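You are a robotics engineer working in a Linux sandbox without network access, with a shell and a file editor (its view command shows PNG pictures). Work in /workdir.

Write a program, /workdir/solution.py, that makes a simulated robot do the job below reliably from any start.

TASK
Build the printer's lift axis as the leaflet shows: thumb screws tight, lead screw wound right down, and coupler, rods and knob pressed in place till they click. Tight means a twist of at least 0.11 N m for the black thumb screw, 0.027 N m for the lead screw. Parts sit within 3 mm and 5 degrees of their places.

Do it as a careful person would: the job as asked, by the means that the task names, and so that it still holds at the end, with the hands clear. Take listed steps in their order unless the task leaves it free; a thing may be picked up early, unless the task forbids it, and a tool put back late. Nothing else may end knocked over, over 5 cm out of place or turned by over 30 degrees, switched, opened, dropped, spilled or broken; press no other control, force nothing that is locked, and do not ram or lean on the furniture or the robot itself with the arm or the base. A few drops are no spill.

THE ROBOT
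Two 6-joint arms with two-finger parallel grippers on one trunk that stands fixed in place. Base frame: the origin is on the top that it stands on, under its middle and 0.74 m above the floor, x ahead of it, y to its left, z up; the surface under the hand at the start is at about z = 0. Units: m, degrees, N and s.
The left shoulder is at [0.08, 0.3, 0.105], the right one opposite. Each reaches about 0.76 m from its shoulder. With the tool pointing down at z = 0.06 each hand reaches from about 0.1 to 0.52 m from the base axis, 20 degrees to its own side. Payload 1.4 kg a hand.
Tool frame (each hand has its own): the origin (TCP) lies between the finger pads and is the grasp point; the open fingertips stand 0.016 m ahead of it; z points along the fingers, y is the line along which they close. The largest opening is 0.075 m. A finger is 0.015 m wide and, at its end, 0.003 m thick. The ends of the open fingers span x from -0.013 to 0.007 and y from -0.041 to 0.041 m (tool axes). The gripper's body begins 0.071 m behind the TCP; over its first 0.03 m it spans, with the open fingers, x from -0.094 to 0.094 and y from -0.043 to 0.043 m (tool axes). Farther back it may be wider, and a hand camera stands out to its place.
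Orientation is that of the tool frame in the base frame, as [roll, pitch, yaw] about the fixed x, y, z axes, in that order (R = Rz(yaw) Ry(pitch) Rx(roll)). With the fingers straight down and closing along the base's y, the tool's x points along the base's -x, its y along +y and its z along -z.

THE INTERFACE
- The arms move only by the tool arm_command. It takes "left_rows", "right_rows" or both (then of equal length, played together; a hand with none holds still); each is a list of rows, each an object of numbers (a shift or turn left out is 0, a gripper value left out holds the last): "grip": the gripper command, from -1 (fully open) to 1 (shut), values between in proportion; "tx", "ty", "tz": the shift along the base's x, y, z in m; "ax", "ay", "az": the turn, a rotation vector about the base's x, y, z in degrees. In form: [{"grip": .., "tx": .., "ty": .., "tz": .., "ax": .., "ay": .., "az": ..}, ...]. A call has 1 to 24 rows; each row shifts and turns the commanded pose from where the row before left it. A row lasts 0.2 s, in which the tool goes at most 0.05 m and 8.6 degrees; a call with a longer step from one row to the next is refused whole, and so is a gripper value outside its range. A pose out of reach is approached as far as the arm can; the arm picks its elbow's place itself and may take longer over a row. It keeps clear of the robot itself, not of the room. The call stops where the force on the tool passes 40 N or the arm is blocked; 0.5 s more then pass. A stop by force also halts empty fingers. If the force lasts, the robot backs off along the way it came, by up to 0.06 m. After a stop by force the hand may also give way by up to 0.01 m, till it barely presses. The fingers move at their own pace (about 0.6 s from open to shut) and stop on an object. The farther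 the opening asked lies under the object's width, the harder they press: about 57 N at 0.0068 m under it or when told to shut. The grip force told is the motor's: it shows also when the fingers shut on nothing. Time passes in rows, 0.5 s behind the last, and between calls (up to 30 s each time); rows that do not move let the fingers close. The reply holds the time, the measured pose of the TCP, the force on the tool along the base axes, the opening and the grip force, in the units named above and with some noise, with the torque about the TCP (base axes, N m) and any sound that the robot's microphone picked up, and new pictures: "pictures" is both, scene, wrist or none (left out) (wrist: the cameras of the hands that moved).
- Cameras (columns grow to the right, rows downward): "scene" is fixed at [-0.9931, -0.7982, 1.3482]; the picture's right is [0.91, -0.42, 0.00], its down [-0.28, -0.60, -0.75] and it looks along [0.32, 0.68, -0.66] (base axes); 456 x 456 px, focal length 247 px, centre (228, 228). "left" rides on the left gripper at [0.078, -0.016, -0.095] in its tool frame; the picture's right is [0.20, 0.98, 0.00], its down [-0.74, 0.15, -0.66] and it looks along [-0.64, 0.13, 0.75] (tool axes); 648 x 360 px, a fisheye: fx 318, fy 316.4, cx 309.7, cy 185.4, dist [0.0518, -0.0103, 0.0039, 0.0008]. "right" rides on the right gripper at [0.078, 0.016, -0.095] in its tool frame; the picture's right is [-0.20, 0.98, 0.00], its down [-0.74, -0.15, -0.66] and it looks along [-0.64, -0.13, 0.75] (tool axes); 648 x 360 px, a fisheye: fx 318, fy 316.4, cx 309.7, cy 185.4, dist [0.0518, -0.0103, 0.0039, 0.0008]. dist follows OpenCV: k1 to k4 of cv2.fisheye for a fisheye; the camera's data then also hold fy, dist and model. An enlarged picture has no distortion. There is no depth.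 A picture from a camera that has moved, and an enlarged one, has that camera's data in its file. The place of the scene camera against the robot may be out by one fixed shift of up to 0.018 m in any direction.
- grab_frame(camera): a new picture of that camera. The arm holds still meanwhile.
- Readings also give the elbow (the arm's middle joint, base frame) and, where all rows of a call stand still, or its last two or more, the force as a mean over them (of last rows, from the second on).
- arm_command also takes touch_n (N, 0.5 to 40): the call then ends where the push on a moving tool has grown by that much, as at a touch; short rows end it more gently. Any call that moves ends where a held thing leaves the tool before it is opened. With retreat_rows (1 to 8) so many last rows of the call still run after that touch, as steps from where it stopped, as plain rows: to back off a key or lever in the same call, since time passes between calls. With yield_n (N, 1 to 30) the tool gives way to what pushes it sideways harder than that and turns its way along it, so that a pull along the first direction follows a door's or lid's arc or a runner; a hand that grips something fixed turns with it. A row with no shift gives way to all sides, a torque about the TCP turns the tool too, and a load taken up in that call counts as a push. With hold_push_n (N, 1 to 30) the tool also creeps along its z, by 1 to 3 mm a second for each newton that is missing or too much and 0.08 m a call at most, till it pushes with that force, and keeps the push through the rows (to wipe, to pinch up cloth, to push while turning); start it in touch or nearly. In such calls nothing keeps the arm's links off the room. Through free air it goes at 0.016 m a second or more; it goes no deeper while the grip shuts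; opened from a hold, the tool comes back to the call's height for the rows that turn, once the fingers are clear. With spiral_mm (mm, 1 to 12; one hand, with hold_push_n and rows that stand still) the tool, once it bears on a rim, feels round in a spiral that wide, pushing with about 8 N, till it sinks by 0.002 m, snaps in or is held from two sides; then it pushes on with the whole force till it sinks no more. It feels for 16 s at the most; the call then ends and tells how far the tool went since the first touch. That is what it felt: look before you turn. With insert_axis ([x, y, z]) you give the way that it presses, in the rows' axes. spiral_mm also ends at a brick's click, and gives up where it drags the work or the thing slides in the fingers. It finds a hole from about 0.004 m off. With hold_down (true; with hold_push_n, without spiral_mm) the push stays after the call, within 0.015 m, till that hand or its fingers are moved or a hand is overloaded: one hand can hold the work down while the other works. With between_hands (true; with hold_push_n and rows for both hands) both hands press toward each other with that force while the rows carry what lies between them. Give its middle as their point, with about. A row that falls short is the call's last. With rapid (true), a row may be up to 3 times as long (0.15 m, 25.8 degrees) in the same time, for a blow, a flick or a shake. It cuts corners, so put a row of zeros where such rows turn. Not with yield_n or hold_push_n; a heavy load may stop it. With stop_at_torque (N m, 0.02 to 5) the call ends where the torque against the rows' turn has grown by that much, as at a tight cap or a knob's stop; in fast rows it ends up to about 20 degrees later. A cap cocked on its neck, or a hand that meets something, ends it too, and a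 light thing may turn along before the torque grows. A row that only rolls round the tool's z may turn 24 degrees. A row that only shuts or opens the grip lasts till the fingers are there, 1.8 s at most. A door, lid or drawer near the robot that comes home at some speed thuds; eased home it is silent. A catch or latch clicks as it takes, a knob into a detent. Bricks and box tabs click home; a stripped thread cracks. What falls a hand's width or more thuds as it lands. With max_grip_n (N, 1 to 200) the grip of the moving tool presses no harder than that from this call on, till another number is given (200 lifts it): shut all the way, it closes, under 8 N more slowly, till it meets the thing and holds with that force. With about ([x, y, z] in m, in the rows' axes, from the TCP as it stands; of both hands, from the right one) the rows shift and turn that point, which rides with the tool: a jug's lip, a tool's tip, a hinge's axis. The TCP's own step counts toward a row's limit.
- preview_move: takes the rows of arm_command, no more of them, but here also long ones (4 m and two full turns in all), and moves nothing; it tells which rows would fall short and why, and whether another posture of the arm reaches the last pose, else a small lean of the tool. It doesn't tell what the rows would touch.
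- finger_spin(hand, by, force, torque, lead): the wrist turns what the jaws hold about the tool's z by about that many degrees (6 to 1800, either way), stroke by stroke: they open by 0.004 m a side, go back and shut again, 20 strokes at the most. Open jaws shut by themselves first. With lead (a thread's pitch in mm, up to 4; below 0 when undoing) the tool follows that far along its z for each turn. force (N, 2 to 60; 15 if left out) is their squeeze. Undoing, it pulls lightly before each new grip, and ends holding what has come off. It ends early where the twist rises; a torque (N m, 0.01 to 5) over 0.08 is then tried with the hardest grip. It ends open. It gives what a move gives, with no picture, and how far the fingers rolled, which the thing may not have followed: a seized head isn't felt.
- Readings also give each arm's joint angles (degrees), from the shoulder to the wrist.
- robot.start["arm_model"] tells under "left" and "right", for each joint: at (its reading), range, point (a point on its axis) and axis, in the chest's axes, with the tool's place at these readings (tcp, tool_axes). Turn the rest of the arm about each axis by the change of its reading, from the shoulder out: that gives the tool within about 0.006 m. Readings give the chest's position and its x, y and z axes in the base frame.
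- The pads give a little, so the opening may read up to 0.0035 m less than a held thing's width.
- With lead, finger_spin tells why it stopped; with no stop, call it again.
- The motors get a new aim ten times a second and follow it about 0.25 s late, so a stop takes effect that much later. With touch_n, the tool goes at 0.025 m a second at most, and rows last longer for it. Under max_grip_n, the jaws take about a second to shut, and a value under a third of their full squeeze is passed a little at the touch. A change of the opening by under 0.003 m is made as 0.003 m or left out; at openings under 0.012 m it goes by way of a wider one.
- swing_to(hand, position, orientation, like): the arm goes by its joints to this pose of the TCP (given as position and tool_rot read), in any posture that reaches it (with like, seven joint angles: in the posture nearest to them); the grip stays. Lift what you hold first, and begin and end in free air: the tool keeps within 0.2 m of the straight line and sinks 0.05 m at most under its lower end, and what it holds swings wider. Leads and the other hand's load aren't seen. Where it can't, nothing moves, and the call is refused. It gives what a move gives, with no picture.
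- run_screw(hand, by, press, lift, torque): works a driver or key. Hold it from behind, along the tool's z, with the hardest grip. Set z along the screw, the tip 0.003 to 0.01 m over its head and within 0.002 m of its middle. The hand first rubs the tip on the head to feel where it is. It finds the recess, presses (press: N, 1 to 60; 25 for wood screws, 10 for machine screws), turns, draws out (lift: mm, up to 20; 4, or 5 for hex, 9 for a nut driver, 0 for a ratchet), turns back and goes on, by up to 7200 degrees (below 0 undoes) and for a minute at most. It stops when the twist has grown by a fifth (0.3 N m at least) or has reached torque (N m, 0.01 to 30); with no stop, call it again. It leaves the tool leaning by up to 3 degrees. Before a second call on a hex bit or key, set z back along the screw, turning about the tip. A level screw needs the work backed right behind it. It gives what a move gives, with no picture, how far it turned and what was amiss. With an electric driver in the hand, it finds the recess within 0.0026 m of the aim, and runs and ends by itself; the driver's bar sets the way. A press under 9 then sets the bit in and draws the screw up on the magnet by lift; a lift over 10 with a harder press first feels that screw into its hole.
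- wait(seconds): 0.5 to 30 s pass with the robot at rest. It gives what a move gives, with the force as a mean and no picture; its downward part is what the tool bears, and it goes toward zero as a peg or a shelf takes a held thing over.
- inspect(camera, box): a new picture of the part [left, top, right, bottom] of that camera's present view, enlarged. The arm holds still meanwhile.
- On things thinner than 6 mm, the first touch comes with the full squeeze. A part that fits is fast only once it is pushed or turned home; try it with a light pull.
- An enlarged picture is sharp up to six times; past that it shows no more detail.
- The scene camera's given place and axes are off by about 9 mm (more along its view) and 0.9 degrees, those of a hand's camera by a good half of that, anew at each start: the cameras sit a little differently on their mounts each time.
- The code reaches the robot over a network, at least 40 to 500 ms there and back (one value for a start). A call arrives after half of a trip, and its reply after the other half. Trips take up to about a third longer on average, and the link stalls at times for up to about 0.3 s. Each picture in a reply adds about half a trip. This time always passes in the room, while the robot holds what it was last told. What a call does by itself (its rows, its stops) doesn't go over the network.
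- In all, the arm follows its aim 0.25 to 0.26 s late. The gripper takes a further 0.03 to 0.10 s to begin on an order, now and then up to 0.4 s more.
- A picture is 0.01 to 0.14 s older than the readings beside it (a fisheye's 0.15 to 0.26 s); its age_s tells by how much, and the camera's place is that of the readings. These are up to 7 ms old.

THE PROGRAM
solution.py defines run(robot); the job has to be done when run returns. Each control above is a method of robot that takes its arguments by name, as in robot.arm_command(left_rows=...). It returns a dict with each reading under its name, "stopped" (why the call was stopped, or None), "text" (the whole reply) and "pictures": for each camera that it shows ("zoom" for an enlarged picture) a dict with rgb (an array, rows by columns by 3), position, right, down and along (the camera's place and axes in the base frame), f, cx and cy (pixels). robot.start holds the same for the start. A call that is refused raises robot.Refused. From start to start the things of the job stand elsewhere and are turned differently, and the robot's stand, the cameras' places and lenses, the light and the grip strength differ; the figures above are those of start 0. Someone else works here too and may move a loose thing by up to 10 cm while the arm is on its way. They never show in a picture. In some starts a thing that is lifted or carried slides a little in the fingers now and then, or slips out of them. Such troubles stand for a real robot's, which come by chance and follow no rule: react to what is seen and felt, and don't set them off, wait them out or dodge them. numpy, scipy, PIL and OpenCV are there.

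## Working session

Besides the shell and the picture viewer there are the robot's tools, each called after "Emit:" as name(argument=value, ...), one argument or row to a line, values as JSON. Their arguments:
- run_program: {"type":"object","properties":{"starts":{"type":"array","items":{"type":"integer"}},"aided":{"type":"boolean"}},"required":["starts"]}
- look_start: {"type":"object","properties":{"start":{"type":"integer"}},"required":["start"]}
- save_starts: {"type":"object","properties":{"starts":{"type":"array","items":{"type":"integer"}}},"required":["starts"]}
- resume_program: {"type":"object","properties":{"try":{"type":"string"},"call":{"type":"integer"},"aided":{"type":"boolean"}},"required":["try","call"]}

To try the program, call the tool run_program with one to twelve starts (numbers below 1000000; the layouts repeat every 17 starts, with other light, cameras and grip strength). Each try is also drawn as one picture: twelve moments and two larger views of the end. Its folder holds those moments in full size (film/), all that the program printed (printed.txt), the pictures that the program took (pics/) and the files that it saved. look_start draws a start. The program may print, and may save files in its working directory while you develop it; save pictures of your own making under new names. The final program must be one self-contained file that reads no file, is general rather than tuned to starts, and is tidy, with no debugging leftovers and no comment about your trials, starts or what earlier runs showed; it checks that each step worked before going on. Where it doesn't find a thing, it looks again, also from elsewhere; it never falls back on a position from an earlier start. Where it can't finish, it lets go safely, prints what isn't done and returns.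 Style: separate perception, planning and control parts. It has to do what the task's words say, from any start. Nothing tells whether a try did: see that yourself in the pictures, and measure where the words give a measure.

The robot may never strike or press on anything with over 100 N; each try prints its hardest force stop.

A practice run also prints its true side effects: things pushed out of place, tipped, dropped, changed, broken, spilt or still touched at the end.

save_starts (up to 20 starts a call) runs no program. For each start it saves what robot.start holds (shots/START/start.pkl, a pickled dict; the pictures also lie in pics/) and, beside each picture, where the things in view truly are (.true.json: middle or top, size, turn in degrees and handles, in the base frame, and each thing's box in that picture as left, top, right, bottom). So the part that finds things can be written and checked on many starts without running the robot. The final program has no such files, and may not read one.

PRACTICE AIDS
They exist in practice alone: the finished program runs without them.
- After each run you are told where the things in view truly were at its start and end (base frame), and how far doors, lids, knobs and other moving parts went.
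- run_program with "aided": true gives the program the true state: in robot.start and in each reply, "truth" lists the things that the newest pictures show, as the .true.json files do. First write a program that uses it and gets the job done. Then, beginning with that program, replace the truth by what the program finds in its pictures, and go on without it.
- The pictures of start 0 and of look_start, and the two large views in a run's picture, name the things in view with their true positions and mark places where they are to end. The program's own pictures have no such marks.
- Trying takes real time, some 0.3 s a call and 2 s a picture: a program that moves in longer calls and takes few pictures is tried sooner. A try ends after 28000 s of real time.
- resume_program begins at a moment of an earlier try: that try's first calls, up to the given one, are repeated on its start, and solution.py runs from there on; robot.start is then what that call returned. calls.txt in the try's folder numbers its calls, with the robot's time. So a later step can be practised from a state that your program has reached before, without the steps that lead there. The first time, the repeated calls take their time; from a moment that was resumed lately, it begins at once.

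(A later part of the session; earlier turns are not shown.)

```bash
cd /workdir/dev; ls; wc -l src/*; cmp /workdir/solution.py built_079.py && echo same079; ls /workdir/runs | grep 085; df -h /workdir | tail -1
```

```text
__pycache__
base0.py
bore.py
build.py
built_059.py
built_079.py
built_085.py
chains.py
dimfit.py
dims2.py
e1.py
ed.py
errfit.py
errfit2.py
exp.py
exp_old.py
fingfit.py
fits
footfit.py
footposes.pkl
fv.py
handview.py
harness.py
held_a.pkl
hl.py
ident.py
ident2.py
kin.py
lay.py
lg
lib.py
log.txt
ml.py
mon.sh
mont.py
plancheck.py
reach.py
refit.py
rs.sh
src
st.py
stats.py
stress.py
sv.py
svposes.py
t.py
t1.py
t2.py
t3.py
t4.py
why.py
   132 src/a_geometry.py
   118 src/b_shapes.py
   175 src/b_tparts.py
   183 src/c_robot.py
   267 src/d_edges.py
   181 src/e_belief.py
   444 src/f_eyes.py
   237 src/f_map.py
   217 src/g_plan.py
   477 src/g_tgrasp.py
   216 src/h_control.py
   489 src/i_skills.py
   363 src/j_find.py
   306 src/j_job.py
  3805 total
same079
085_start184
085_start185
085_start186
085_start187
085_start188
085_start189
085_start190
085_start191
/dev/vda        252G   38G   44G  46% /
```

```bash
cd /workdir/dev; cat src/j_job.py
```

```text
# ======================================================================================
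# The job
# ======================================================================================

TRIES = 14
MISHAPS = (Setback, ArithmeticError, AttributeError, LookupError, TypeError, ValueError)


class Job:
    """The steps of the leaflet, each checked and tried again after a setback."""

    def __init__(self, robot):
        self.belief = Belief()
        self.link = Link(robot, self.belief)
        self.eyes, self.planner = Eyes(self.link, self.belief), Planner(self.link, self.belief)
        self.hands = Hands(self.link, self.belief, self.eyes, self.planner)
        self.finder = Finder(self.hands)
        self.cameras, self.clicked, self.lost = [], set(), []
        self.steps = [('survey the table', self.finder.survey), ('catch what rolls from the stand', self.catch_rolling),
                      ('find the loose parts', self.finder.take_stock), ('catch what rolls', self.catch_rolling),
                      ('turn the foot into reach', self.ready_foot)]
        for name in SEATS:
            self.steps.append((f'fit the {name}', self.fit, name))
            if name == 'screw 2':
                self.steps += [('run screw 1 in', self.tighten, 'screw 1', 1), ('tighten screw 2', self.tighten, 'screw 2', 3),
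                               ('tighten screw 1', self.tighten, 'screw 1', 3)]
            if name == 'bushing 2':
                self.steps.append(('seat the bushings', self.seat_bushings, 'bushing 1', 'bushing 2'))
            if name == 'lead screw':
                self.steps.append(('wind the lead screw down', self.wind_down, name))

    def run(self):
        try:
            while self.steps:
                TRACE('step', title=self.steps[0][0], job=self)
                self.persist(*self.steps[0][1:])
                self.steps.pop(0)
            print('The lift axis is built.')
        except MISHAPS as mishap:
            print(f'Stopped, as {mishap}. Not done:', ', '.join(step[0] for step in self.steps))
        self.withdraw()

    # ---- Setbacks

    def persist(self, action, *arguments):
        mishap, self.belief.unlucky = None, {hand: [] for hand in HANDS}
        for attempt in range(TRIES):
            try:
                if mishap:
                    self.recover(mishap, attempt)
                return action(*arguments)
            except MISHAPS as new:
                mishap = new
                TRACE('mishap', error=new)
                for hand in HANDS:
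                    self.belief.unlucky[hand].append(self.belief.true_joints(hand))
        raise mishap

    def recover(self, mishap, attempt):
        """Finds what has been dropped or moved, and sets a part down whose grasp does not serve."""
        for hand in HANDS:
            self.hands.arms[hand].find_aim()
            name = self.hands.dropped(hand)
            if name:
                self.note_fall(name)
                self.hands.open_to(hand, self.hands.hold[hand].width + SPARE_TO_LEAVE)
        for hand in HANDS:
            self.free_long_part(hand)
        if isinstance(mishap, Missing):
            self.lost.append(mishap.name)
        while self.lost:
            self.finder.refind(self.lost[0])
            self.lost = [name for name in self.lost if name != self.lost[0]]
        if isinstance(mishap, BadGrasp) or attempt % 3 == 0:
            for hand in HANDS:
                self.set_down(hand)

    def free_long_part(self, hand):
        """A long part may slide far without leaving the fingers; if it has slid into a hole, it is let go there."""
        name = self.belief.held_by(hand)
        if name and is_long(name):
            self.hands.review(hand, name)
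            seat = self.planner.hole_under(name)
            TRACE('review', name=name, pinch=apply(inverse(self.belief.local[name]), PINCH), tilt=180 - lean_of(self.belief.local[name]), at=self.belief.pose(name)[:3, 3], hole=seat and seat.parent)
            if seat:
                Fitting(self.hands, hand, name, seat, in_place=True).release()

    def note_fall(self, name):
        """A part that slips out right above its seat is first looked for there."""
        self.lost.append(name)
        if name in SEATS:
            seat, pose = SEATS[name], self.belief.relative('foot', name)[0]
            if norm((pose - seat.pose)[:2, 3]) < 0.006:
                self.belief.put(name, 'foot', moved(seat.pose, seat.rest * Z), spread([0.7, 0.7, 2], 1))

    def set_down(self, hand):
        name = self.belief.held_by(hand)
        if name:
            seat = self.planner.boldly(self.planner.refuge, hand, name, self.hands.hold[hand])
            if seat is None:
                raise Setback(f'there is no place to set the {name} down')
            self.put(hand, name, seat)

    def withdraw(self):
        """Empties the hands and takes them clear of the work."""
        for action, hand in itertools.product((self.set_down, self.hands.park), HANDS):
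            try:
                self.hands.arms[hand].find_aim()
                self.hands.dropped(hand)
                action(hand)
            except MISHAPS as mishap:
                print(f'The {hand} hand is not clear, as {mishap}.')

    # ---- Steps

    def catch_rolling(self):
        """Brings the parts that roll to rest, first the one that is farthest from the shoulders."""
        if self.finder.rolling and self.finder.shots:
            self.finder.map_clutter()
        away = {name: min(norm(self.belief.pose(name)[:3, 3] - shoulder(hand)) for hand in HANDS) for name in self.finder.rolling}
        for name in sorted(away, key=away.get, reverse=True):
            self.persist(self.bring_to_rest, name)

    def bring_to_rest(self, name):
        if self.belief.parent[name] in HANDS:
            return self.set_down(self.belief.parent[name])
        self.finder.anticipate(name)
        move = self.planner.boldly(self.planner.removal, name)
        TRACE('move', name=name, hand=move and move.hand, cost=move and move.cost, at=self.belief.pose(name)[:3, 3], relay=move and move.seat.pose[:3, 3].round(3).tolist())
        if move:
            self.hands.take(name, move)
            self.put(move.hand, name, move.seat)

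    def ready_foot(self):
        """Shifts and turns the foot a little where the hands could not reach all seats."""
        hand = self.belief.parent['foot']
        if hand in HANDS:
            self.set_down(hand)
        if not self.finder.sight('foot'):
            raise Missing('foot')
        for hand in HANDS:
            self.finder.calibrate(hand, 8)
        site, takes = self.planner.foot_site(), self.planner.takes('foot', self.belief.pose('foot'), hold_of('foot'))
        move = site is not None and self.planner.direct('foot', takes, Seat(site, parent='base'))
        TRACE('site', site=site is not None and (site[:2, 3].round(3), round(yaw_of(site))), move=move and move.cost)
        if move:
            self.hands.take('foot', move)
            self.put(move.hand, 'foot', move.seat)
            if not self.finder.sight('foot'):
                raise Missing('foot')

    def fit(self, name):
        seat = SEATS[name]
        if name not in self.belief.local:
            raise Missing(name)
        if kind_of(name) == 'screw' and not self.sits('strap'):
            self.straighten_strap()
        if not self.sits(name):
            self.clicked.discard(name)
            self.put(self.fetch(name), name, seat)
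            self.check(name)
        if seat.push and name not in self.clicked:
            self.work_on(name)
            self.check(name)
            if name not in self.clicked:
                raise Setback(f'the {name} does not click')

    def straighten_strap(self):
        """Slides back the strap, which a screw may drag while it lies loose, and looks at the screws that stand in it."""
        for hand in HANDS:
            self.set_down(hand)
        if self.belief.parent['strap'] == 'foot':
            self.work_on('strap')
            self.check('strap')
        self.fit('strap')
        for name in ('screw 1', 'screw 2'):
            if self.belief.parent.get(name) == 'foot':
                self.check(name)

    def sits(self, name):
        """Whether a part lies on its seat as it should before it is pressed or wound."""
        if self.belief.parent[name] != 'foot':
            return False
        off, angle = self.planner.misfit(name)
        if name == 'strap' and self.belief.setbacks() < 5:
            return norm(off) < 0.002 and angle < 2.5
        loose = name not in self.clicked and SEATS[name].rest > 0
        low_enough = -0.004 < off[2] < 0.003 + SEATS[name].rest * loose
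        return low_enough and norm(off[:2]) < 0.003 + 0.004 * loose and angle < 4 + 3 * loose

    def check(self, name):
        if kind_of(name) == 'screw':
            self.check('strap')
        seen = (kind_of(name) == 'bushing' and self.has_sunk(name) or self.eyes.track(self.cameras, name, seated_doubts(name))
                or self.finder.sight(name, seated_doubts(name)))
        TRACE('check', name=name, seen=seen, off=self.planner.misfit(name)[0] * 1e3, angle=self.planner.misfit(name)[1])
        if not seen:
            raise Missing(name)
        may_be_reversed = SEATS[name].push or name in self.finder.disturbed
        if (name == 'coupler' or is_long(name)) and may_be_reversed and name not in self.clicked:
            self.finder.tell_ends(name)
        if not self.sits(name):
            raise Setback(f'the {name} does not sit in its place')

    def has_sunk(self, name):
        """Whether a part is seen right down in its seat."""
        before = self.belief.snapshot()
        self.belief.put(name, 'foot', SEATS[name].pose, spread(0.8, [1, 1, 0.01]))
        if self.eyes.track(self.cameras, name, seated_doubts(name)[:1]):
            return True
        self.belief.go_back(before)
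        return False

    def fetch(self, name):
        """Gets a part into a hand that can bring it to its seat; gives that hand."""
        for _ in range(4):
            if self.belief.parent[name] in HANDS:
                return self.belief.parent[name]
            self.finder.anticipate(name)
            move = self.planner.boldly(self.planner.handier, name)
            part, move = (name, move) if move else self.planner.clearing(name) or (name, None)
            if move is None:
                self.belief.shyness = {part: gap / 2 for part, gap in self.belief.shyness.items()}
                for near in (name, 'foot'):
                    self.finder.thin_clutter(self.finder.look_over(self.belief.pose(near)[:3, 3] * [1, 1, 0]))
                raise Missing(name)
            TRACE('move', name=part, hand=move.hand, cost=move.cost, tilt=180 - lean_of(move.grasp), pinch=apply(move.grasp, PINCH), relay=move.seat is not SEATS[name] and move.seat.pose[:3, 3].round(3).tolist())
            neighbours = self.planner.neighbours(part, self.belief.pose(part))
            self.hands.take(part, move)
            if move.seat is not SEATS[name]:
                self.put(move.hand, part, move.seat)
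                self.mind(other for other in neighbours if other != name)
        raise Setback(f'the {name} does not come into a good grasp')

    def mind(self, names):
        """Sees to those of some parts that may have been set rolling."""
        for name in names:
            if can_roll(name, self.belief.pose(name)):
                self.finder.refind(name)
        self.catch_rolling()

    def put(self, hand, name, seat):
        fitting = Fitting(self.hands, hand, name, seat)
        fitting.arrive()
        fitting.lower()
        self.finish(fitting)

    def work_on(self, name):
        """Takes hold of a part on its seat, to press or stir it."""
        move = self.planner.boldly(self.planner.pressing, name, SEATS[name])
        if move is None:
            raise Setback(f'no hand can take hold of the {name}')
        TRACE('pressing', name=name, hand=move.hand, cost=move.cost, tilt=180 - lean_of(move.grasp), pinch=apply(move.grasp, PINCH))
        self.hands.grasp(name, move)
        self.finish(Fitting(self.hands, move.hand, name, SEATS[name], in_place=True), stir=not SEATS[name].push)

    def finish(self, fitting, stir=False):
        try:
            if stir:
                fitting.stir()
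            if fitting.seat.push:
                fitting.press()
        finally:
            if fitting.seat.push and fitting.clicked():
                self.clicked.add(fitting.name)
            self.cameras = fitting.cameras
            fitting.release()

    def tighten(self, name, stops):
        self.fit(name)
        with Winding(self.hands, name) as winding:
            winding.till_stopped(stops)
        self.cameras = winding.cameras
        self.belief.loosen(name, spread([0.1, 0.1, 1.5], 0.1))
        self.check(name)
        if winding.height() > 0.003:
            raise Setback(f'the {name} has stopped short of the strap')

    def seat_bushings(self, *names):
        """A bushing that has come to lie on the rim of its hole drops in when the carriage is stirred."""
        for _ in range(3):
            for name in names:
                self.fit(name)
            if all(self.planner.misfit(name)[0][2] < 0.003 for name in names):
                return
            self.work_on('carriage')
            for name in names:
                self.check(name)
        raise Setback('a bushing does not drop into the carriage')

    def wind_down(self, name):
        self.fit(name)
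        allowed = 0.003 if self.planner.misfit(name)[0][2] < 0.003 else 0.0012
        with Winding(self.hands, name) as winding:
            winding.till_slipping()
        if not self.finder.gauge(name, winding.cameras[::-1]):
            raise Setback(f'the thread of the {name} is not to be seen')
        if winding.height() > allowed:
            raise Setback(f'the {name} has stopped short of its place')
        self.belief.put(name, 'foot', SEATS[name].pose, spread(0.3, 0.1))


def run(robot):
    Job(robot).run()
```

```bash
cd /workdir/dev; awk -F'[][ ]' '$2>=0 && $2<260' ../runs/085_start189/log.txt | cut -c1-200 | grep -v "^$" | head -70; ls ../runs/085_start189 | head -30
```

```text
[0 0] STEP survey the table cpu 1 rss 111 
[8 11] fit#0 right right sup 0.96 n 180 surprise 1.9  [ 3.5  5.8 -1.3 -0.3 -0.3 -0.1]
[11 13] identify name=foot merits=[(0.86, 0, 41), (0.86, 0, 41), (0.11, 0, 168), (0.09, 0, -7)]
[11 13] fit#1 right foot sup 0.89 n 451 surprise 0.7  [ 1.9  1.8  1.7 -0.3 -1.6 -0. ]
[14 16] fit#2 right foot sup 0.83 n 381 surprise 0.6  [ 1.1  1.2 -0.3  0.  -0.   0. ]
[17 19] fit#3 right foot sup 0.78 n 315 surprise 1.7  [-1.2 -1.5  0.  -0.   0.5 -0.2]
[20 22] fit#4 right foot sup 0.92 n 265 surprise 1.0  [ 0.1 -0.1 -0.5  0.2  0.   0. ]
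[23 25] fit#5 right foot sup 0.84 n 464 surprise 1.5  [ 1.1 -0.2 -0.   0.1  0.  -0.1]
[26 27] fit#6 right foot sup 0.79 n 471 surprise 1.3  [-0.5  0.  -0.7  0.2  0.1  0. ]
[30 36] fit#7 right foot sup 0.80 n 435 surprise 1.2  [-0.7  1.9  1.3  0.3 -0.   0.1]
[33 38] fit#8 right foot sup 0.13 n 179 surprise 1.2 BAD [-0.5 -1.  -0.3 -0.   0.1 -0.1]
[35 43] fit#9 left left sup 0.89 n 180 surprise 0.9  [-0.1 -0.7 -0.1 -0.3  0.1 -0.1]
[40 48] fit#10 left foot sup 0.93 n 445 surprise 0.9  [ 1.8 -0.7  0.2 -0.3 -0.1 -1.8]
[43 52] fit#11 left foot sup 0.82 n 494 surprise 1.8  [-3.6 -1.3  5.7 -0.4  0.6  0. ]
[48 57] fit#12 left foot sup 0.81 n 427 surprise 1.0  [ 3.1  0.9 -0.5 -0.  -0.1  0. ]
[51 60] fit#13 left foot sup 0.40 n 75 surprise 2.0 BAD [ 0.6  2.2 -2.4  0.2 -0.1  0.1]
[59 77] fit#14 left foot sup 0.78 n 418 surprise 1.3  [-2.1  0.2  0.6  0.1  0.3 -0.2]
[61 89] fit#15 left foot sup 0.91 n 422 surprise 1.3  [-1.  -0.6 -0.6  0.1  0.1 -0.1]
[63 94] fit#16 left foot sup 0.96 n 433 surprise 2.0  [-1.  -0.7 -0.4 -0.1  0.3  0. ]
[65 97] fit#17 left foot sup 0.93 n 379 surprise 2.7  [-1.1  0.1  0.1  0.1  0.2  0.1]
[67 101] fit#18 left foot sup 0.94 n 432 surprise 2.0  [-1.5 -0.1  0.6 -0.1  0.2 -0.1]
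[71 114] fit#19 right foot sup 0.85 n 430 surprise 1.4  [-1.2 -0.6 -0.9 -0.   0.2 -0. ]
[73 120] identify name=stand merits=[(0.81, 0, 0), (0.81, 0, 0), (0.28, 0, 176), (0.14, 0, 118)]
[73 120] fit#20 right stand sup 0.84 n 421 surprise 1.5  [ 0.9 -9.4  0.9 -0.1  0.   0. ]
[73 120] roll name=stand way=None took=[]
[75 122] fit#21 right stand sup 0.84 n 430 surprise 0.5  [ 0.2  0.3  0.2  0.  -0.  -0.1]
[75 122] orient merits=[[(0.84, 154), (0.74, 159)], [(0.09, 69), (0.1, 125)]]
[75 122] fit#22 right rod 1 sup 0.84 n 142 surprise 0.7  [ 0.2  0.1 -0.3  0.  -0.2 -0. ]
[75 122] fit#23 right rod 2 sup 0.77 n 145 surprise 0.3  [-0.  -0.  -0.1 -0.3 -0.3  0. ]
[75 122] fit#24 right lead screw sup 0.47 n 94 surprise 1.5  [-0.2 -0.   0.2  0.6 -1.8  0. ]
[75 122] fit#25 right screw 1 sup 0.97 n 101 surprise 0.9  [ 0.  -0.2 -0.2 -1.  -0.1  0. ]
[75 122] fit#26 right screw 2 sup 0.16 n 102 surprise 1.9 BAD [-0.3 -0.2  1.   0.8 -0.8  0. ]
[78 128] identify name=screw 2 merits=[(0.88, 90, 45), (0.88, 90, 44), (0.83, 75, 50), (0.83, 75, 49)]
[78 128] fit#27 right screw 2 sup 0.95 n 179 surprise 0.6  [-0.1  3.7 -1.5  0.4  0.3  0. ]
[80 130] fit#28 right screw 2 sup 0.95 n 179 surprise 0.2  [-0.2  0.2  0.2 -0.1  0.2 -0. ]
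[82 133] fit#29 right screw 2 sup 0.96 n 179 surprise 0.1  [-0.1 -0.1 -0.3  0.   0.1 -0. ]
[82 133] roll name=screw 2 way=[[-0.1024 -0.3187  0.    ]] took=[3.2]
[82 133] STEP catch what rolls from the stand cpu 18 rss 448 foot [0.227, -0.158] -140 | 
[82 133] STEP find the loose parts cpu 19 rss 448 foot [0.227, -0.158] -140 | 
[85 140] identify name=coupler merits=[(0.85, 90, -100), (0.85, 90, -100), (0.85, 90, -100), (0.85, 90, -100)]
[85 140] fit#30 left coupler sup 0.92 n 154 surprise 1.2  [-1.3 -0.6  0.2 -1.3  0.4  0.1]
[87 143] fit#31 left coupler sup 0.94 n 154 surprise 0.6  [-0.5 -0.3 -0.  -0.1  0.1  0. ]
[89 146] fit#32 left coupler sup 0.95 n 154 surprise 0.4  [-0.3 -0.3  0.1 -0.   0.   0. ]
[89 146] roll name=coupler way=[[-0.2144 -0.045   0.    ]] took=[3.3]
[91 150] fit#33 left coupler sup 0.79 n 160 surprise 1.8  [-0.9 -0.5 -1.8 -0.   0.5  0. ]
[92 150] bore narrow=0.505028 wide=0.035343345
[95 155] identify name=knob merits=[(0.88, 0, 0), (0.75, 180, 180), (0.48, 90, -73), (0.46, 90, 91)]
[95 155] fit#34 left knob sup 0.98 n 145 surprise 0.6  [-3.2 -1.3 -0.1  0.   0.   0.1]
[95 155] roll name=knob way=None took=[]
[97 157] identify name=strap merits=[(0.92, 0, 177), (0.92, 0, -3), (0.91, 0, -3), (0.14, 0, 35)]
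[97 157] fit#35 left strap sup 0.97 n 237 surprise 1.3  [-5.5 -0.4 -0.4  0.1  0.  -0. ]
[97 157] roll name=strap way=None took=[]
[100 162] identify name=sleeve 2 merits=[(0.88, 0, 0), (0.21, 90, -98), (0.2, 90, 82), (0.2, 90, -115)]
[100 162] fit#36 left sleeve 2 sup 0.96 n 166 surprise 1.1  [-2.4 -1.4 -0.4  0.1  0.2 -0. ]
[100 162] roll name=sleeve 2 way=None took=[]
[104 173] identify name=sleeve 1 merits=[(0.87, 0, 0), (0.25, 90, -102), (0.25, 90, -102), (0.22, 90, 78)]
[104 173] fit#37 right sleeve 1 sup 0.95 n 168 surprise 0.7  [-0.2  1.3  0.6  0.1  0.  -0. ]
[104 173] roll name=sleeve 1 way=None took=[]
[106 176] identify name=bushing 1 merits=[(0.89, 0, 0), (0.32, 90, 65), (0.31, 90, 86), (0.3, 78, 76)]
[106 176] fit#38 right bushing 1 sup 0.97 n 165 surprise 1.0  [-0.1  2.  -0.2 -0.2 -0.  -0. ]
[106 176] roll name=bushing 1 way=None took=[]
[109 181] identify name=motor merits=[(0.9, 0, -2), (0.29, 0, 79), (0.2, 0, 31)]
[109 181] fit#39 right motor sup 0.92 n 439 surprise 0.9  [-3.8  2.  -0.1 -0.  -0.   0. ]
[109 181] roll name=motor way=None took=[]
[113 191] identify name=bushing 2 merits=[(0.91, 0, 0), (0.43, 90, 165), (0.42, 90, 165), (0.28, 78, 166)]
[113 191] fit#40 right bushing 2 sup 0.99 n 163 surprise 1.0  [-0.4 -1.7 -0.4  0.  -0.1 -0. ]
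[113 191] roll name=bushing 2 way=None took=[]
[118 201] identify name=carriage merits=[(0.85, 0, 0), (0.84, 0, 0), (0.84, 0, -180), (0.11, 0, 145)]
[118 201] fit#41 right carriage sup 0.89 n 238 surprise 0.9  [-3.5 -1.5  0.  -0.1 -0.1 -0. ]
[118 201] roll name=carriage way=None took=[]
0000.ck
0082.ck
0126.ck
0129.ck
calls.txt
film
film.png
fits
log.pkl
log.txt
pics
printed.txt
solution.py
```

```bash
cd /workdir/dev; cat src/g_tgrasp.py
```

```text
class Hold:
    """A way to pinch a part: its width there, the heights and sideways places of the pinch (best first),
    how much wider the fingers open to take it and the way they leave it by, in the tool's axes; all in mm.

    The pads may be skewed against the part's axis (by 90 degrees they pinch it endwise) and turned about it,
    and those on a round part that lies may slant against the level."""

    TILTS = np.array([0, 10, 20, 26, 32, 38, 44, 50, 55, 60, 70, 80, 90, 105, 120, 135, 142, 150, 165])

    def __init__(self, width, heights, places=(0,), spare=13, way_out=(0, 0, -45), skews=(0,), turns=(0,), slants=(0,)):
        self.width, self.heights, self.places = width * MM, np.array(heights) * MM, np.array(places) * MM
        self.spare, self.way_out, self.slants = spare * MM, np.array(way_out) * MM, slants
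        options = list(itertools.product(enumerate(self.heights), self.places, skews, turns,
                                         np.union1d(self.TILTS, -self.TILTS), np.array([0, 2, 3.5, 5]) * MM))
        self.tools = np.array([shift(place, 0, height) @ turn(Z, turned) @ turn(X, skew_) @ turn(Y, -tilt) @ DOWN
                               @ shift(*-PINCH - depth * Z) for (_, height), place, skew_, turned, tilt, depth in options])
        self.costs = np.array([0.25 * rank + 40 * abs(place) + abs(skew_ - skews[0]) / 60 + 300 * depth
                               for (rank, _), place, skew_, *_, depth in options])
        self.shallow = np.array([depth > 0 for *_, depth in options])

    def narrow(self):
        return Hold(self.width / MM, self.heights / MM, self.places / MM, 6, self.way_out / MM, slants=SLANTS)

    def backed(self, poses, share=1.0):
        return poses @ shift(*share * self.way_out)

    def grasps(self, name, pose=np.eye(4)):
        """Tool poses in a part's frame that come at it from above, and their costs; a fallen part may be pinched less deep."""
        steep = ((pose @ spins_of(name, pose))[:, 2, :3] @ self.tools[:, :3, 2].T).min(0) < -np.cos(np.radians(48))
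        chosen = steep & (~self.shallow | (lean_of(pose) > 45))
        return self.tools[chosen], self.costs[chosen]


SIDEWAYS, SLANTS = (-30, 0, -10), (0, 14, -14, 26, -26)
HOLDS = {
    'foot': Hold(54, (21,), (36, -36, 42, -42)),
    'motor': Hold(42, (30, 32.5)),
    'strap': Hold(34, (8.6, 9.4, 10.4), (0, 18, -18)),
    'screw': Hold(17, (27,)),
    'coupler': Hold(19, (15, 18)),
    'rod': Hold(10, (108, 116, 100, 125, 135), way_out=SIDEWAYS),
    'sleeve': Hold(20, (48, 54, 40, 30, 20, 12)),
    'carriage': Hold(34, (9.2, 10), (0, 22, -22, 40, -40)),
    'bushing': Hold(21, (20.5,)),
    'lead screw': Hold(8, (85, 95, 105, 75, 65), way_out=SIDEWAYS),
    'top block': Hold(34, (9.5, 11), (0, 22, -22)),
    'knob': Hold(26, (9.5, 11)),
}
SHANK_HOLD = Hold(4.8, (8, 5), (0, 2, -2), 11, skews=(0, 18, -18), slants=SLANTS)
SHAFT_HOLD = Hold(5, (53,), spare=15, turns=range(0, 90, 10))
WEIGHTS = {'foot': 2.0, 'motor': 2.7, 'rod': 1.0, 'carriage': 0.5, 'lead screw': 0.5, 'top block': 0.5}
SLIDES = [shift(*PINCH - 0.003 * Z) @ turn(Y, angle) @ shift(*-PINCH) for angle in (5, -5)]
SPARE_TO_LEAVE, HOVER = 0.008, 0.016
SIGHT_STEPS = np.array([12, 18, 25, 33, 42, 52, 64, 78, 94, 112, 135]) * MM
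# The least gap to other things and the least degrees to a joint's limit: as a rule, and where nothing else serves.
MARGINS = ((0.0008, 1.5), (-0.001, 0.0), (-0.002, -1.5))


def hold_of(name):
    return HOLDS[kind_of(name)]


def holds_for(name, pose):
    """The usual hold of a part, then those for one that lies close to something."""
    length = bounds(shape_of(name))[1][2] / MM
    holds = [hold_of(name), hold_of(name).narrow()]
    if 75 < lean_of(pose) < 105 and length < 62:
        holds.append(Hold(length, (length / 2,), spare=9, skews=(90,)))
    if is_long(name) and is_lying(pose):
        holds.append(Hold(hold_of(name).width / MM, length * np.array([0.5, 0.65, 0.35, 0.8, 0.2]), spare=8, slants=SLANTS))
    elif is_upside_down(name, pose):
        holds.insert(0, Hold(2 * shape_of(name)[0].circle[2] / MM, (2.5, 4.5)))
    elif kind_of(name) == 'screw' and lean_of(pose) > 75:
        holds.append(SHANK_HOLD)
    return holds + [SHAFT_HOLD] * (name == 'motor' and lean_of(pose) < 20)


def squared(grasp):
    """A skewed grasp as it is once the closing pads have turned the part square to them."""
    skew_, pinch = np.degrees(np.arcsin(np.clip(grasp[2, 1], -1, 1))), shift(*apply(grasp, PINCH))
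    return pinch @ turn(np.cross(Z, grasp[:3, 1]), skew_) @ inverse(pinch) @ grasp if 1 < abs(skew_) < 45 else grasp


def spins_of(name, pose, slants=(0,)):
    """The turns about its axis under which a part at this pose looks the same and can be pinched level or at these slants."""
    count, firsts = symmetry_of(name) or 24, [0.0]
    if is_lying(pose):
        count, firsts = 2, firsts if symmetry_of(name) else heading(pose[2, :2]) + np.array(slants)
    return np.array([turn(Z, first + 360 * k / count) for first in firsts for k in range(count)])


class Seat:
    """Where a part is to go and how it gets there; heights are in mm above that place.

    At each entry the part meets something narrow, at its rest it stops by its own weight, and it may
    be let go by as much as its fall above that. The guides are the parts that it is fitted to."""

    def __init__(self, pose, entries=(), guides=(), rest=0, fall=0, push=0, thread=None, parent='foot'):
        self.pose, self.parent, self.guides, self.push, self.thread = pose, parent, guides, push, thread
        self.entries, self.rest, self.fall = np.array(entries) * MM, rest * MM, fall * MM
        self.top = max(self.entries, default=0.0)

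    def falls(self):
        return [fall for fall in np.array([0, 5, 10, 16, 24, 34, 46]) * MM if fall <= self.fall]


class Thread:
    """A thread's pitch in mm, how it is held and squeezed (N) for winding, and the twist (N m) that ends a stroke.

    The fingers follow the sinking screw over its last so many mm."""

    def __init__(self, pitch, hold, squeeze, twist=None, follow=0):
        self.pitch, self.hold, self.squeeze, self.twist, self.follow = pitch * MM, hold, squeeze, twist, follow * MM


class Move:
    """A planned way to take a part: by which hand, under which spin of the part, and where it will be left."""

    def __init__(self, cost, hand, hold, grasp, spin, seat):
        self.cost, self.hand, self.hold, self.grasp, self.spin, self.seat = cost, hand, hold, grasp, spin, seat


def cheapest(moves):
    return min((move for move in moves if move and move.cost < np.inf), key=lambda move: move.cost, default=None)


def station_costs(full, bare, hold, poses, rises, push, least_gap, least_slack):
    """For tool poses at which a part is taken or left: how poor each is; inf where it can't be done.

    The open hand must be able to back off, the hand with the part to stand so much higher, and the
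    motors to aim far enough for the push. With a rise of 0 the part is known to fit into the hand."""
    stops = [(full, hold.backed(poses, share)) for share in (0, 0.33, 1) if share or 0 not in rises]
    stops += [(bare, moved(poses, rise * Z)) for rise in rises]
    cost = (np.degrees(np.arccos(np.clip(-poses[:, 2, 2], -1, 1))) / 32) ** 2
    alive = np.flatnonzero(np.all([full.slack(full.belief.solve(full.hand, stop)) > least_slack for _, stop in stops], 0))
    if push and len(alive):
        q = full.belief.solve(full.hand, poses[alive])
        ahead = yielding(full.hand, q, push)
        cost[alive] += 0.4 * np.maximum(0, 2 - full.slack(q + ahead)) + (push / strongest_push(full.hand, q)) ** 2
    for space, stop in stops:
        q, gap = space.postures(stop[alive], least_slack)
        good = gap >= least_gap
        alive, q, gap = alive[good], q[good], gap[good]
        cost[alive] += 0.6 * np.exp(-gap / 0.003) + 0.5 * np.exp(-space.slack(q) / 4)
        cost[alive] += 0.1 * (q[:, 4] / 40) ** 2 + space.ill_luck(q)
    result = np.full(len(poses), np.inf)
    result[alive] = cost[alive]
    return result


class Planner:
    """Chooses hands, grasps, viewpoints and spots on the table."""

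    def __init__(self, link, belief):
        self.link, self.belief, self.clutter, self.margins = link, belief, list(UNSEEN), MARGINS[0]

    def boldly(self, plan, *arguments):
        """Makes a plan with ever smaller margins till there is one; None if there is none."""
        try:
            for self.margins in MARGINS:
                result = plan(*arguments)
                if result is not None:
                    break
            return result
        finally:
            self.margins = MARGINS[0]

    def blocks(self, without=None):
        return self.clutter + self.belief.blocks(without)

    def body(self, hand, postures=()):
        q = np.vstack([self.belief.true_joints(hand), *postures])
        return body_balls(self.belief, hand, q, self.link.opening(hand))

    def space(self, hand, others_postures=(), opening=None):
        """The room as it is now, and with the other arm also at these postures."""
        held, cargo = self.belief.held_by(hand), None
        if held:
            cargo = part_balls(held)
            cargo[:, :3] = apply(self.belief.local[held], cargo[:, :3])
        return Space(self.belief, hand, self.blocks(held), opening or self.link.opening(hand), cargo,
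                     self.body(OTHER[hand], others_postures))

    def stations(self, hand, name, pose, hold, grasps, rises, spare, push=0):
        """For each grasp: the cost of taking or leaving a part at a pose, and the best spin for it."""
        spins, blocks, opening = spins_of(name, pose, hold.slants), self.blocks(name), hold.width + spare
        full = Space(self.belief, hand, blocks + blocks_of(name, pose), opening)
        poses = (pose @ spins @ grasps[:, None]).reshape(-1, 4, 4)
        cost = station_costs(full, Space(self.belief, hand, blocks, opening), hold, poses, rises, push, *self.margins)
        cost = cost.reshape(-1, len(spins))
        return cost.min(1), spins[cost.argmin(1)]

    def lift_for(self, name):
        """How far a part is raised to be free of what it stands in."""
        if self.belief.parent[name] == 'foot':
            return SEATS[name].top + HOVER - self.misfit(name)[0][2]
        return 0.032 if name in RACKED else 0.02

    def misfit(self, name):
        """How far a part on the foot lies from its seat, and by what angle it is turned from it."""
        T = inverse(SEATS[name].pose) @ self.belief.local[name]
        turned = wrap(yaw_of(T), 360 / symmetry_of(name)) if symmetry_of(name) else 0.0
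        return apply(T, middle_of(name)) - middle_of(name), float(np.hypot(lean_of(T), turned))

    def taking(self, hand, name, pose, hold, grasps):
        return self.stations(hand, name, pose, hold, grasps, [self.lift_for(name)], hold.spare)

    def leaving(self, hand, name, seat, hold, grasps):
        """For each grasp: the cost of bringing a part to its seat, its spin there and the height it is let go at."""
        cost, spins = np.full(len(grasps), np.inf), np.tile(np.eye(4), (len(grasps), 1, 1))
        heights = np.zeros(len(grasps))
        for fall in seat.falls():
            open_ = np.flatnonzero(cost > 90 * fall + 1)
            if len(open_):
                height = (0.0 if seat.push else seat.rest) + fall
                rises = np.linspace(0, seat.top + HOVER - height, 2 + int(seat.top / 0.04))
                pose = moved(self.belief.pose(seat.parent) @ seat.pose, height * Z)
                new, spin = self.stations(hand, name, pose, hold, grasps[open_], rises, SPARE_TO_LEAVE, seat.push / 2)
                better = new + 90 * fall < cost[open_]
                chosen = open_[better]
                cost[chosen], spins[chosen], heights[chosen] = new[better] + 90 * fall, spin[better], height
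        return cost, spins, heights

    def delivery(self, hand, name, seat, hold):
        """For a held part: the cost of bringing it to a seat, its spin there and the height it is let go at; or None."""
        (cost,), (spin,), (height,) = self.leaving(hand, name, seat, hold, inverse(self.belief.local[name])[None])
        return (cost, spin, height) if cost < np.inf else None

    def respin(self, name, move):
        """The spin under which a move's grasp takes a part as it lies now, or None."""
        (cost,), (spin,) = self.taking(move.hand, name, self.belief.pose(name), move.hold, move.grasp[None])
        return spin if cost < np.inf else None

    def jostling(self, name, before, after):
        """How deep a part that turns from one pose to another would swing into its neighbours."""
        balls = part_balls(name)
        then, now = gaps(np.array([apply(pose, balls[:, :3]) for pose in (before, after)]), balls[:, 3], self.blocks(name))
        return max(0.0, (np.minimum(then, 0.002) - now).max())

    def takes(self, name, pose, hold):
        """The ways to take a part from a pose: for each hand that can, the best grasps with their spins and costs."""
        (grasps, costs), found = hold.grasps(name, pose), []
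        for hand in HANDS if len(grasps) else ():
            take, spins = self.taking(hand, name, pose, hold, grasps)
            for i in np.flatnonzero(np.isfinite(take) & (np.abs(grasps[:, 2, 1]) > 0.1)):
                take[i] += 1500 * self.jostling(name, pose, pose @ spins[i] @ grasps[i] @ inverse(squared(grasps[i])))
            best = np.argsort(costs + take)[:min(160, np.isfinite(take).sum())]
            if len(best):
                found.append((hand, hold, grasps[best], spins[best], (costs + take)[best]))
        return found

    def direct(self, name, takes, seat):
        """The best of some ways to take a part by which it comes to a seat in one hand, also if it slides a little; or None."""
        moves = []
        for hand, hold, grasps, spins, costs in takes:
            held = np.array([squared(grasp) for grasp in grasps])
            total = costs + self.leaving(hand, name, seat, hold, held)[0]
            best = np.flatnonzero(total < total.min() + 1.2)
            for slide in SLIDES if seat.parent == 'foot' and len(best) > 1 else ():
                total[best] += 0.6 * np.isinf(self.leaving(hand, name, seat, hold, held[best] @ slide)[0])
            moves.append(Move(total.min(), hand, hold, grasps[total.argmin()], spins[total.argmin()], seat))
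        return cheapest(moves)

    def pressing(self, name, seat):
        """The best way to pinch a part that rests on its seat, so as to push it home; or None."""
        hold, moves = hold_of(name), []
        grasps, costs = hold.grasps(name)
        for hand in HANDS:
            cost, spins = self.stations(hand, name, self.belief.pose(name), hold, grasps, [], SPARE_TO_LEAVE, 2 * seat.push)
            best = (cost + costs).argmin()
            moves.append(Move(cost[best] + costs[best], hand, hold, grasps[best], spins[best], seat))
        return cheapest(moves)

    def free_spots(self, name, reach):
        """A few spots on the table with so much room for a part, near it and in good reach."""
        grid = np.array(list(itertools.product(np.arange(0.1, 0.46, 0.015), np.arange(-0.48, 0.48, 0.015), [0.008])))
        room = np.min([block.distance(grid) for block in self.blocks(name) + TRUNK], 0)
        spare = room - reach
        wishes = [self.belief.pose(name)[:2, 3], (0.28, 0.0), (0.38, 0.0), (0.32, 0.2), (0.32, -0.2), (0.2, 0.1), (0.2, -0.1)]
        cost = cdist(wishes, grid[:, :2]) + 4 * np.maximum(0, 0.035 - spare) + (spare < 0.008)
        return grid[np.unique(cost.argmin(1)), :2]

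    def rests(self, name):
        """Steady poses for a part on free spots of the table; one that is upside down is left to tip onto its side."""
        rests = [rest for rest in resting_poses(name)
                 if lean_of(rest) < 120 and abs(rest[2, 1]) < 0.5 and heart_of(name)[2] * rest[2, 2] < 2 * hold_of(name).width]
        if name in BARS and lean_of(self.belief.pose(name)) > 70:
            rests.append(stood_on_end(name))
        if is_upside_down(name, self.belief.pose(name)):
            rests = [laid_down(name, turn(Y, 108))]
        return self.laid_out(name, rests, reach_of(name))

    def laid_out(self, name, rests, reach):
        return [on_table(*spot, yaw) @ rest for spot, rest in itertools.product(self.free_spots(name, reach), rests)
                for yaw in yaws_of(name, rest, 45 if is_lying(rest) else 30)]

    def relay(self, name, takes):
        """The best move to a spot on the table from which a part can be brought on to its seat, or None."""
        moves = []
        for via in self.rests(name) if takes else ():
            first = self.direct(name, takes, Seat(via, parent='base'))
            if first and 0.5 * first.cost + 2 < min([np.inf] + [move.cost for move in moves]):
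                onward = self.direct(name, self.takes(name, via, hold_of(name)), SEATS[name])
                first.cost = 0.5 * first.cost + 2 + (onward.cost if onward else 20 + lean_of(via) / 20)
                moves.append(first)
        return cheapest(moves)

    def holes_for(self, name):
        """A part's hole in the stand, as a list of seats."""
        if name not in RACKED or 'stand' not in self.belief.local:
            return []
        return [Seat(RACKED[name], [(top_of('stand')[2] - RACKED[name][2, 3]) / MM], fall=5, parent='stand')]

    def hole_under(self, name):
        """The seat in whose hole a held part already stands, or None."""
        for seat in (SEATS[name], *self.holes_for(name)):
            T = inverse(seat.pose) @ self.belief.relative(seat.parent, name)[0]
            depth = seat.top - T[2, 3]
            if 0.003 < depth < seat.top - seat.rest + 0.006 and norm(T[:2, 3]) < 0.001 + 0.25 * depth and lean_of(T) < 8:
                return seat
        return None

    def refuge(self, hand, name, hold):
        """The best place to set a held part down: on the table, in its hole of the stand, or else on end; or None."""
        seats = [Seat(pose, parent='base', fall=16) for pose in self.rests(name)] + self.holes_for(name)
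        upright = [stood_on_end(name)] if is_long(name) or name in BARS else []
        on_end = [Seat(pose, parent='base') for pose in self.laid_out(name, upright, 0.03)]
        ways = [(self.delivery(hand, name, seat, hold), seat) for seat in seats + on_end]
        options = [(way[0] + 6 * (seat in on_end), seat) for way, seat in ways if way]
        return min(options, key=lambda option: option[0], default=(0, None))[1]

    def strain(self, foot):
        """The cost of the hardest part to fit with the foot at a pose; round parts can be fitted from any side."""
        before, worst = self.belief.snapshot(), 0.0
        self.belief.local['foot'] = foot
        for name, seat in SEATS.items():
            if symmetry_of(name) and worst < np.inf:
                grasps, costs = hold_of(name).grasps(name)
                totals = [costs + self.leaving(hand, name, seat, hold_of(name), grasps)[0] for hand in HANDS]
                worst = max(worst, np.min(totals))
            self.belief.put(name, 'foot', seat.pose, spread(1, 1))
        self.belief.go_back(before)
        return worst

    def foot_site(self):
        """A pose a little way off at which the foot serves better than where it stands, or None."""
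        foot, balls = self.belief.pose('foot'), part_balls('foot')
        best = (min(self.strain(foot), 99) - 1.5, None)
        ways = [(0, 0)] + [0.03 * np.array([np.cos(a), np.sin(a)]) for a in np.radians(np.arange(0, 360, 60))]
        for way, angle in itertools.product(ways, (0, 22, -22)) if best[0] > 4 else ():
            site = moved(foot, np.r_[way, 0.0]) @ turn(Z, angle)
            if gaps(apply(site, balls[:, :3] * [1, 1, 0]) + 0.01 * Z, 0.0, self.blocks('foot') + TRUNK).min() > 0.0095:
                best = min(best, (self.strain(site) + 10 * norm(way) + abs(angle) / 100, site), key=lambda option: option[0])
        return best[1]

    def transfer(self, name):
        """The next move that brings a part toward its seat, or None. Clutter mapped right at the part may be the part itself."""
        pose = self.belief.pose(name)
        for radius in (0.0, 0.016, 0.024, 0.034):
            if radius:
                self.clutter[0].carve(apply(pose, heart_of(name)), radius)
            for hold in holds_for(name, pose):
                takes = self.takes(name, pose, hold)
                move = self.direct(name, takes, SEATS[name]) if hold.width == hold_of(name).width else None
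                if move is None or move.cost > 9:
                    move = cheapest([move, self.relay(name, takes)])
                if move:
                    return move
        return None

    def handier(self, name):
        """The next move for a part, which first changes names with its twin if that is easier to take."""
        move, twin = self.transfer(name), name.replace('1', '2')
        if twin != name and self.belief.parent[name] == self.belief.parent.get(twin) == 'base' and (not move or move.cost > 6):
            self.belief.swap(name, twin)
            other = self.transfer(name)
            if other and (not move or other.cost < move.cost - 1):
                return other
            self.belief.swap(name, twin)
        return move

    def removal(self, name):
        """A move that brings a part to the first free spot that serves well, or None."""
        pose, moves = self.belief.pose(name), []
        for hold in holds_for(name, pose):
            takes = self.takes(name, pose, hold)
            for via in self.rests(name) if takes else ():
                moves.append(self.direct(name, takes, Seat(via, parent='base')))
                if moves[-1] and moves[-1].cost < min(costs.min() for *_, costs in takes) + 3.5:
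                    break
            if any(moves):
                break
        return cheapest(moves)

    def neighbours(self, name, pose):
        """The loose parts that lie close to a part at some pose, the nearest first."""
        heart = apply(pose, heart_of(name))[None]
        loose = [other for other in SEATS if other != name and self.belief.parent.get(other) == 'base']
        away = {other: min(block.distance(heart)[0] for block in blocks_of(other, self.belief.pose(other))) for other in loose}
        return [other for other in sorted(loose, key=away.get) if away[other] < reach_of(name) + 0.02]

    def clearing(self, name):
        """A loose part that lies close to another and a move that sets it aside, or None."""
        moves = ((other, self.removal(other)) for other in self.neighbours(name, self.belief.pose(name)))
        return next(((other, move) for other, move in moves if move), None)

    def lookouts(self, hand, target, distances, elevations, others_postures=(), berth=0.022, tried=(), along=None):
        """Postures from which a hand's camera sees a point, best along some line, and how poor each is."""
        space, mount = self.space(hand, others_postures), self.belief.local[camera_of(hand)]
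        q, eye = np.zeros((0, 6)), np.zeros((0, 3))
        for rolls, asides in (((-22, 0, 22), (0,)), ((-50, 0, 50), (-32, 32))):
            poses = viewing_poses(mount, target, distances, elevations, rolls, asides)
            postures, gap = space.postures(poses, 3)
            q, eye = np.vstack([q, postures[gap > berth]]), np.vstack([eye, (poses[gap > berth] @ mount)[:, :3, 3]])
            sight = target + unit(eye - target)[:, None] * SIGHT_STEPS[:, None]
            cost = self.screening(target, sight)
            for place in tried:
                cost += 3 * np.exp(-(np.linalg.norm(unit(eye - target) - unit(place - target), axis=1) / 0.5) ** 2)
            if (cost < 1).sum() > 8:
                break
        hidden = (gaps(sight, 0.002, space.blocks) < 0).any(1)
        shaded = (cdist(sight[:, 3:].reshape(-1, 3), space.other[0]) < space.other[1] + 0.012).any(1).reshape(-1, 8).any(1)
        cost += 2.0 * hidden + 3.0 * shaded + 2.5 * (SIDE[hand] * q[:, 0] < -100) + space.ill_luck(q)
        cost += 6 * np.linalg.norm(eye - target, axis=1)
        cost += np.linalg.norm((q - self.belief.true_joints(hand)) * JOINT_SWEEP, axis=1)
        if along is not None:
            cost += self.crowding(target, eye)
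            aligned = np.abs(unit(eye - target) @ along)
            q, eye, cost = q[aligned > 0.33], eye[aligned > 0.33], (cost + 5 * (1 - aligned))[aligned > 0.33]
        return q, cost

    def screening(self, target, sight):
        """A cost for lines of sight to a spot that pass close to a loose part, other than the one at that spot."""
        points, room = np.vstack([target, *sight]), np.full(len(sight), 0.012)
        for name in SEATS:
            if self.belief.parent.get(name) == 'base':
                away = np.min([block.distance(points) for block in blocks_of(name, self.belief.pose(name))], 0)
                if away[0] > 0.002:
                    room = np.minimum(room, away[1:].reshape(sight.shape[:2]).min(1))
        return 2 * np.minimum(1.5, 1 - room / 0.012)

    def crowding(self, target, eyes):
        """A cost for places from which an upright long part at a spot is seen close beside another, before or behind it."""
        across, cost = unit(np.cross(eyes - target, Z)), np.zeros(len(eyes))
        for name in filter(is_long, self.belief.parts()):
            way = (self.belief.pose(name)[:3, 3] - target) * [1, 1, 0]
            if self.belief.parent[name] not in HANDS and 0.02 < norm(way) < 0.1:
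                cost += 2 * np.exp(-(across @ way / 0.02) ** 4)
        return cost

    def strokes(self, name, seat):
        """The hand, grasp and tool headings that wind a screw farthest in one stroke, and the heading to come by; or None."""
        hold, best = seat.thread.hold, (0.0, None)
        axis = frame(origin=(self.belief.pose(seat.parent) @ seat.pose)[:3, 3])
        grasps, costs = hold.grasps(name)
        angles = np.arange(0, -360, -10.0)
        poses = axis @ np.array([turn(Z, angle) for angle in angles]) @ grasps[:, None]
        raised = moved(poses, seat.thread.follow * Z)
        for hand in HANDS:
            space = Space(self.belief, hand, self.blocks(name), hold.width + hold.spare)
            q, gap = space.postures(poses, 4)
            free = (gap > 0.0012) & (space.postures(raised, 4)[1] > 0.0012)
            doors = np.all([space.postures(hold.backed(raised, share), 2)[1] > 0.0012 for share in (0.33, 0.67, 1)], 0)
            onward = free & np.roll(free, -1, 1) & (np.abs(np.roll(q, -1, 1) - q).max(2) < 25)
            for grasp, cost, row, door, postures in zip(grasps, costs, onward, doors, q):
                lengths = [np.r_[np.roll(row, -first), False].argmin() for first in range(len(row))]
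                first = int(np.argmax(lengths))
                steps = np.arange(lengths[first] + 1)
                ways_in = steps[np.roll(door, -first)[steps]]
                cost += 5 * space.ill_luck(np.roll(postures, -first, 0)[steps]).max()
                merit = lengths[first] / (1 + 0.1 * cost + (180 - lean_of(grasp)) / 100)
                if lengths[first] > 2 and len(ways_in) and merit > best[0]:
                    headings = angles[first] - 10 * steps
                    best = (merit, (hand, grasp, headings, headings[ways_in[len(ways_in) // 3]]))
        return best[1]
```

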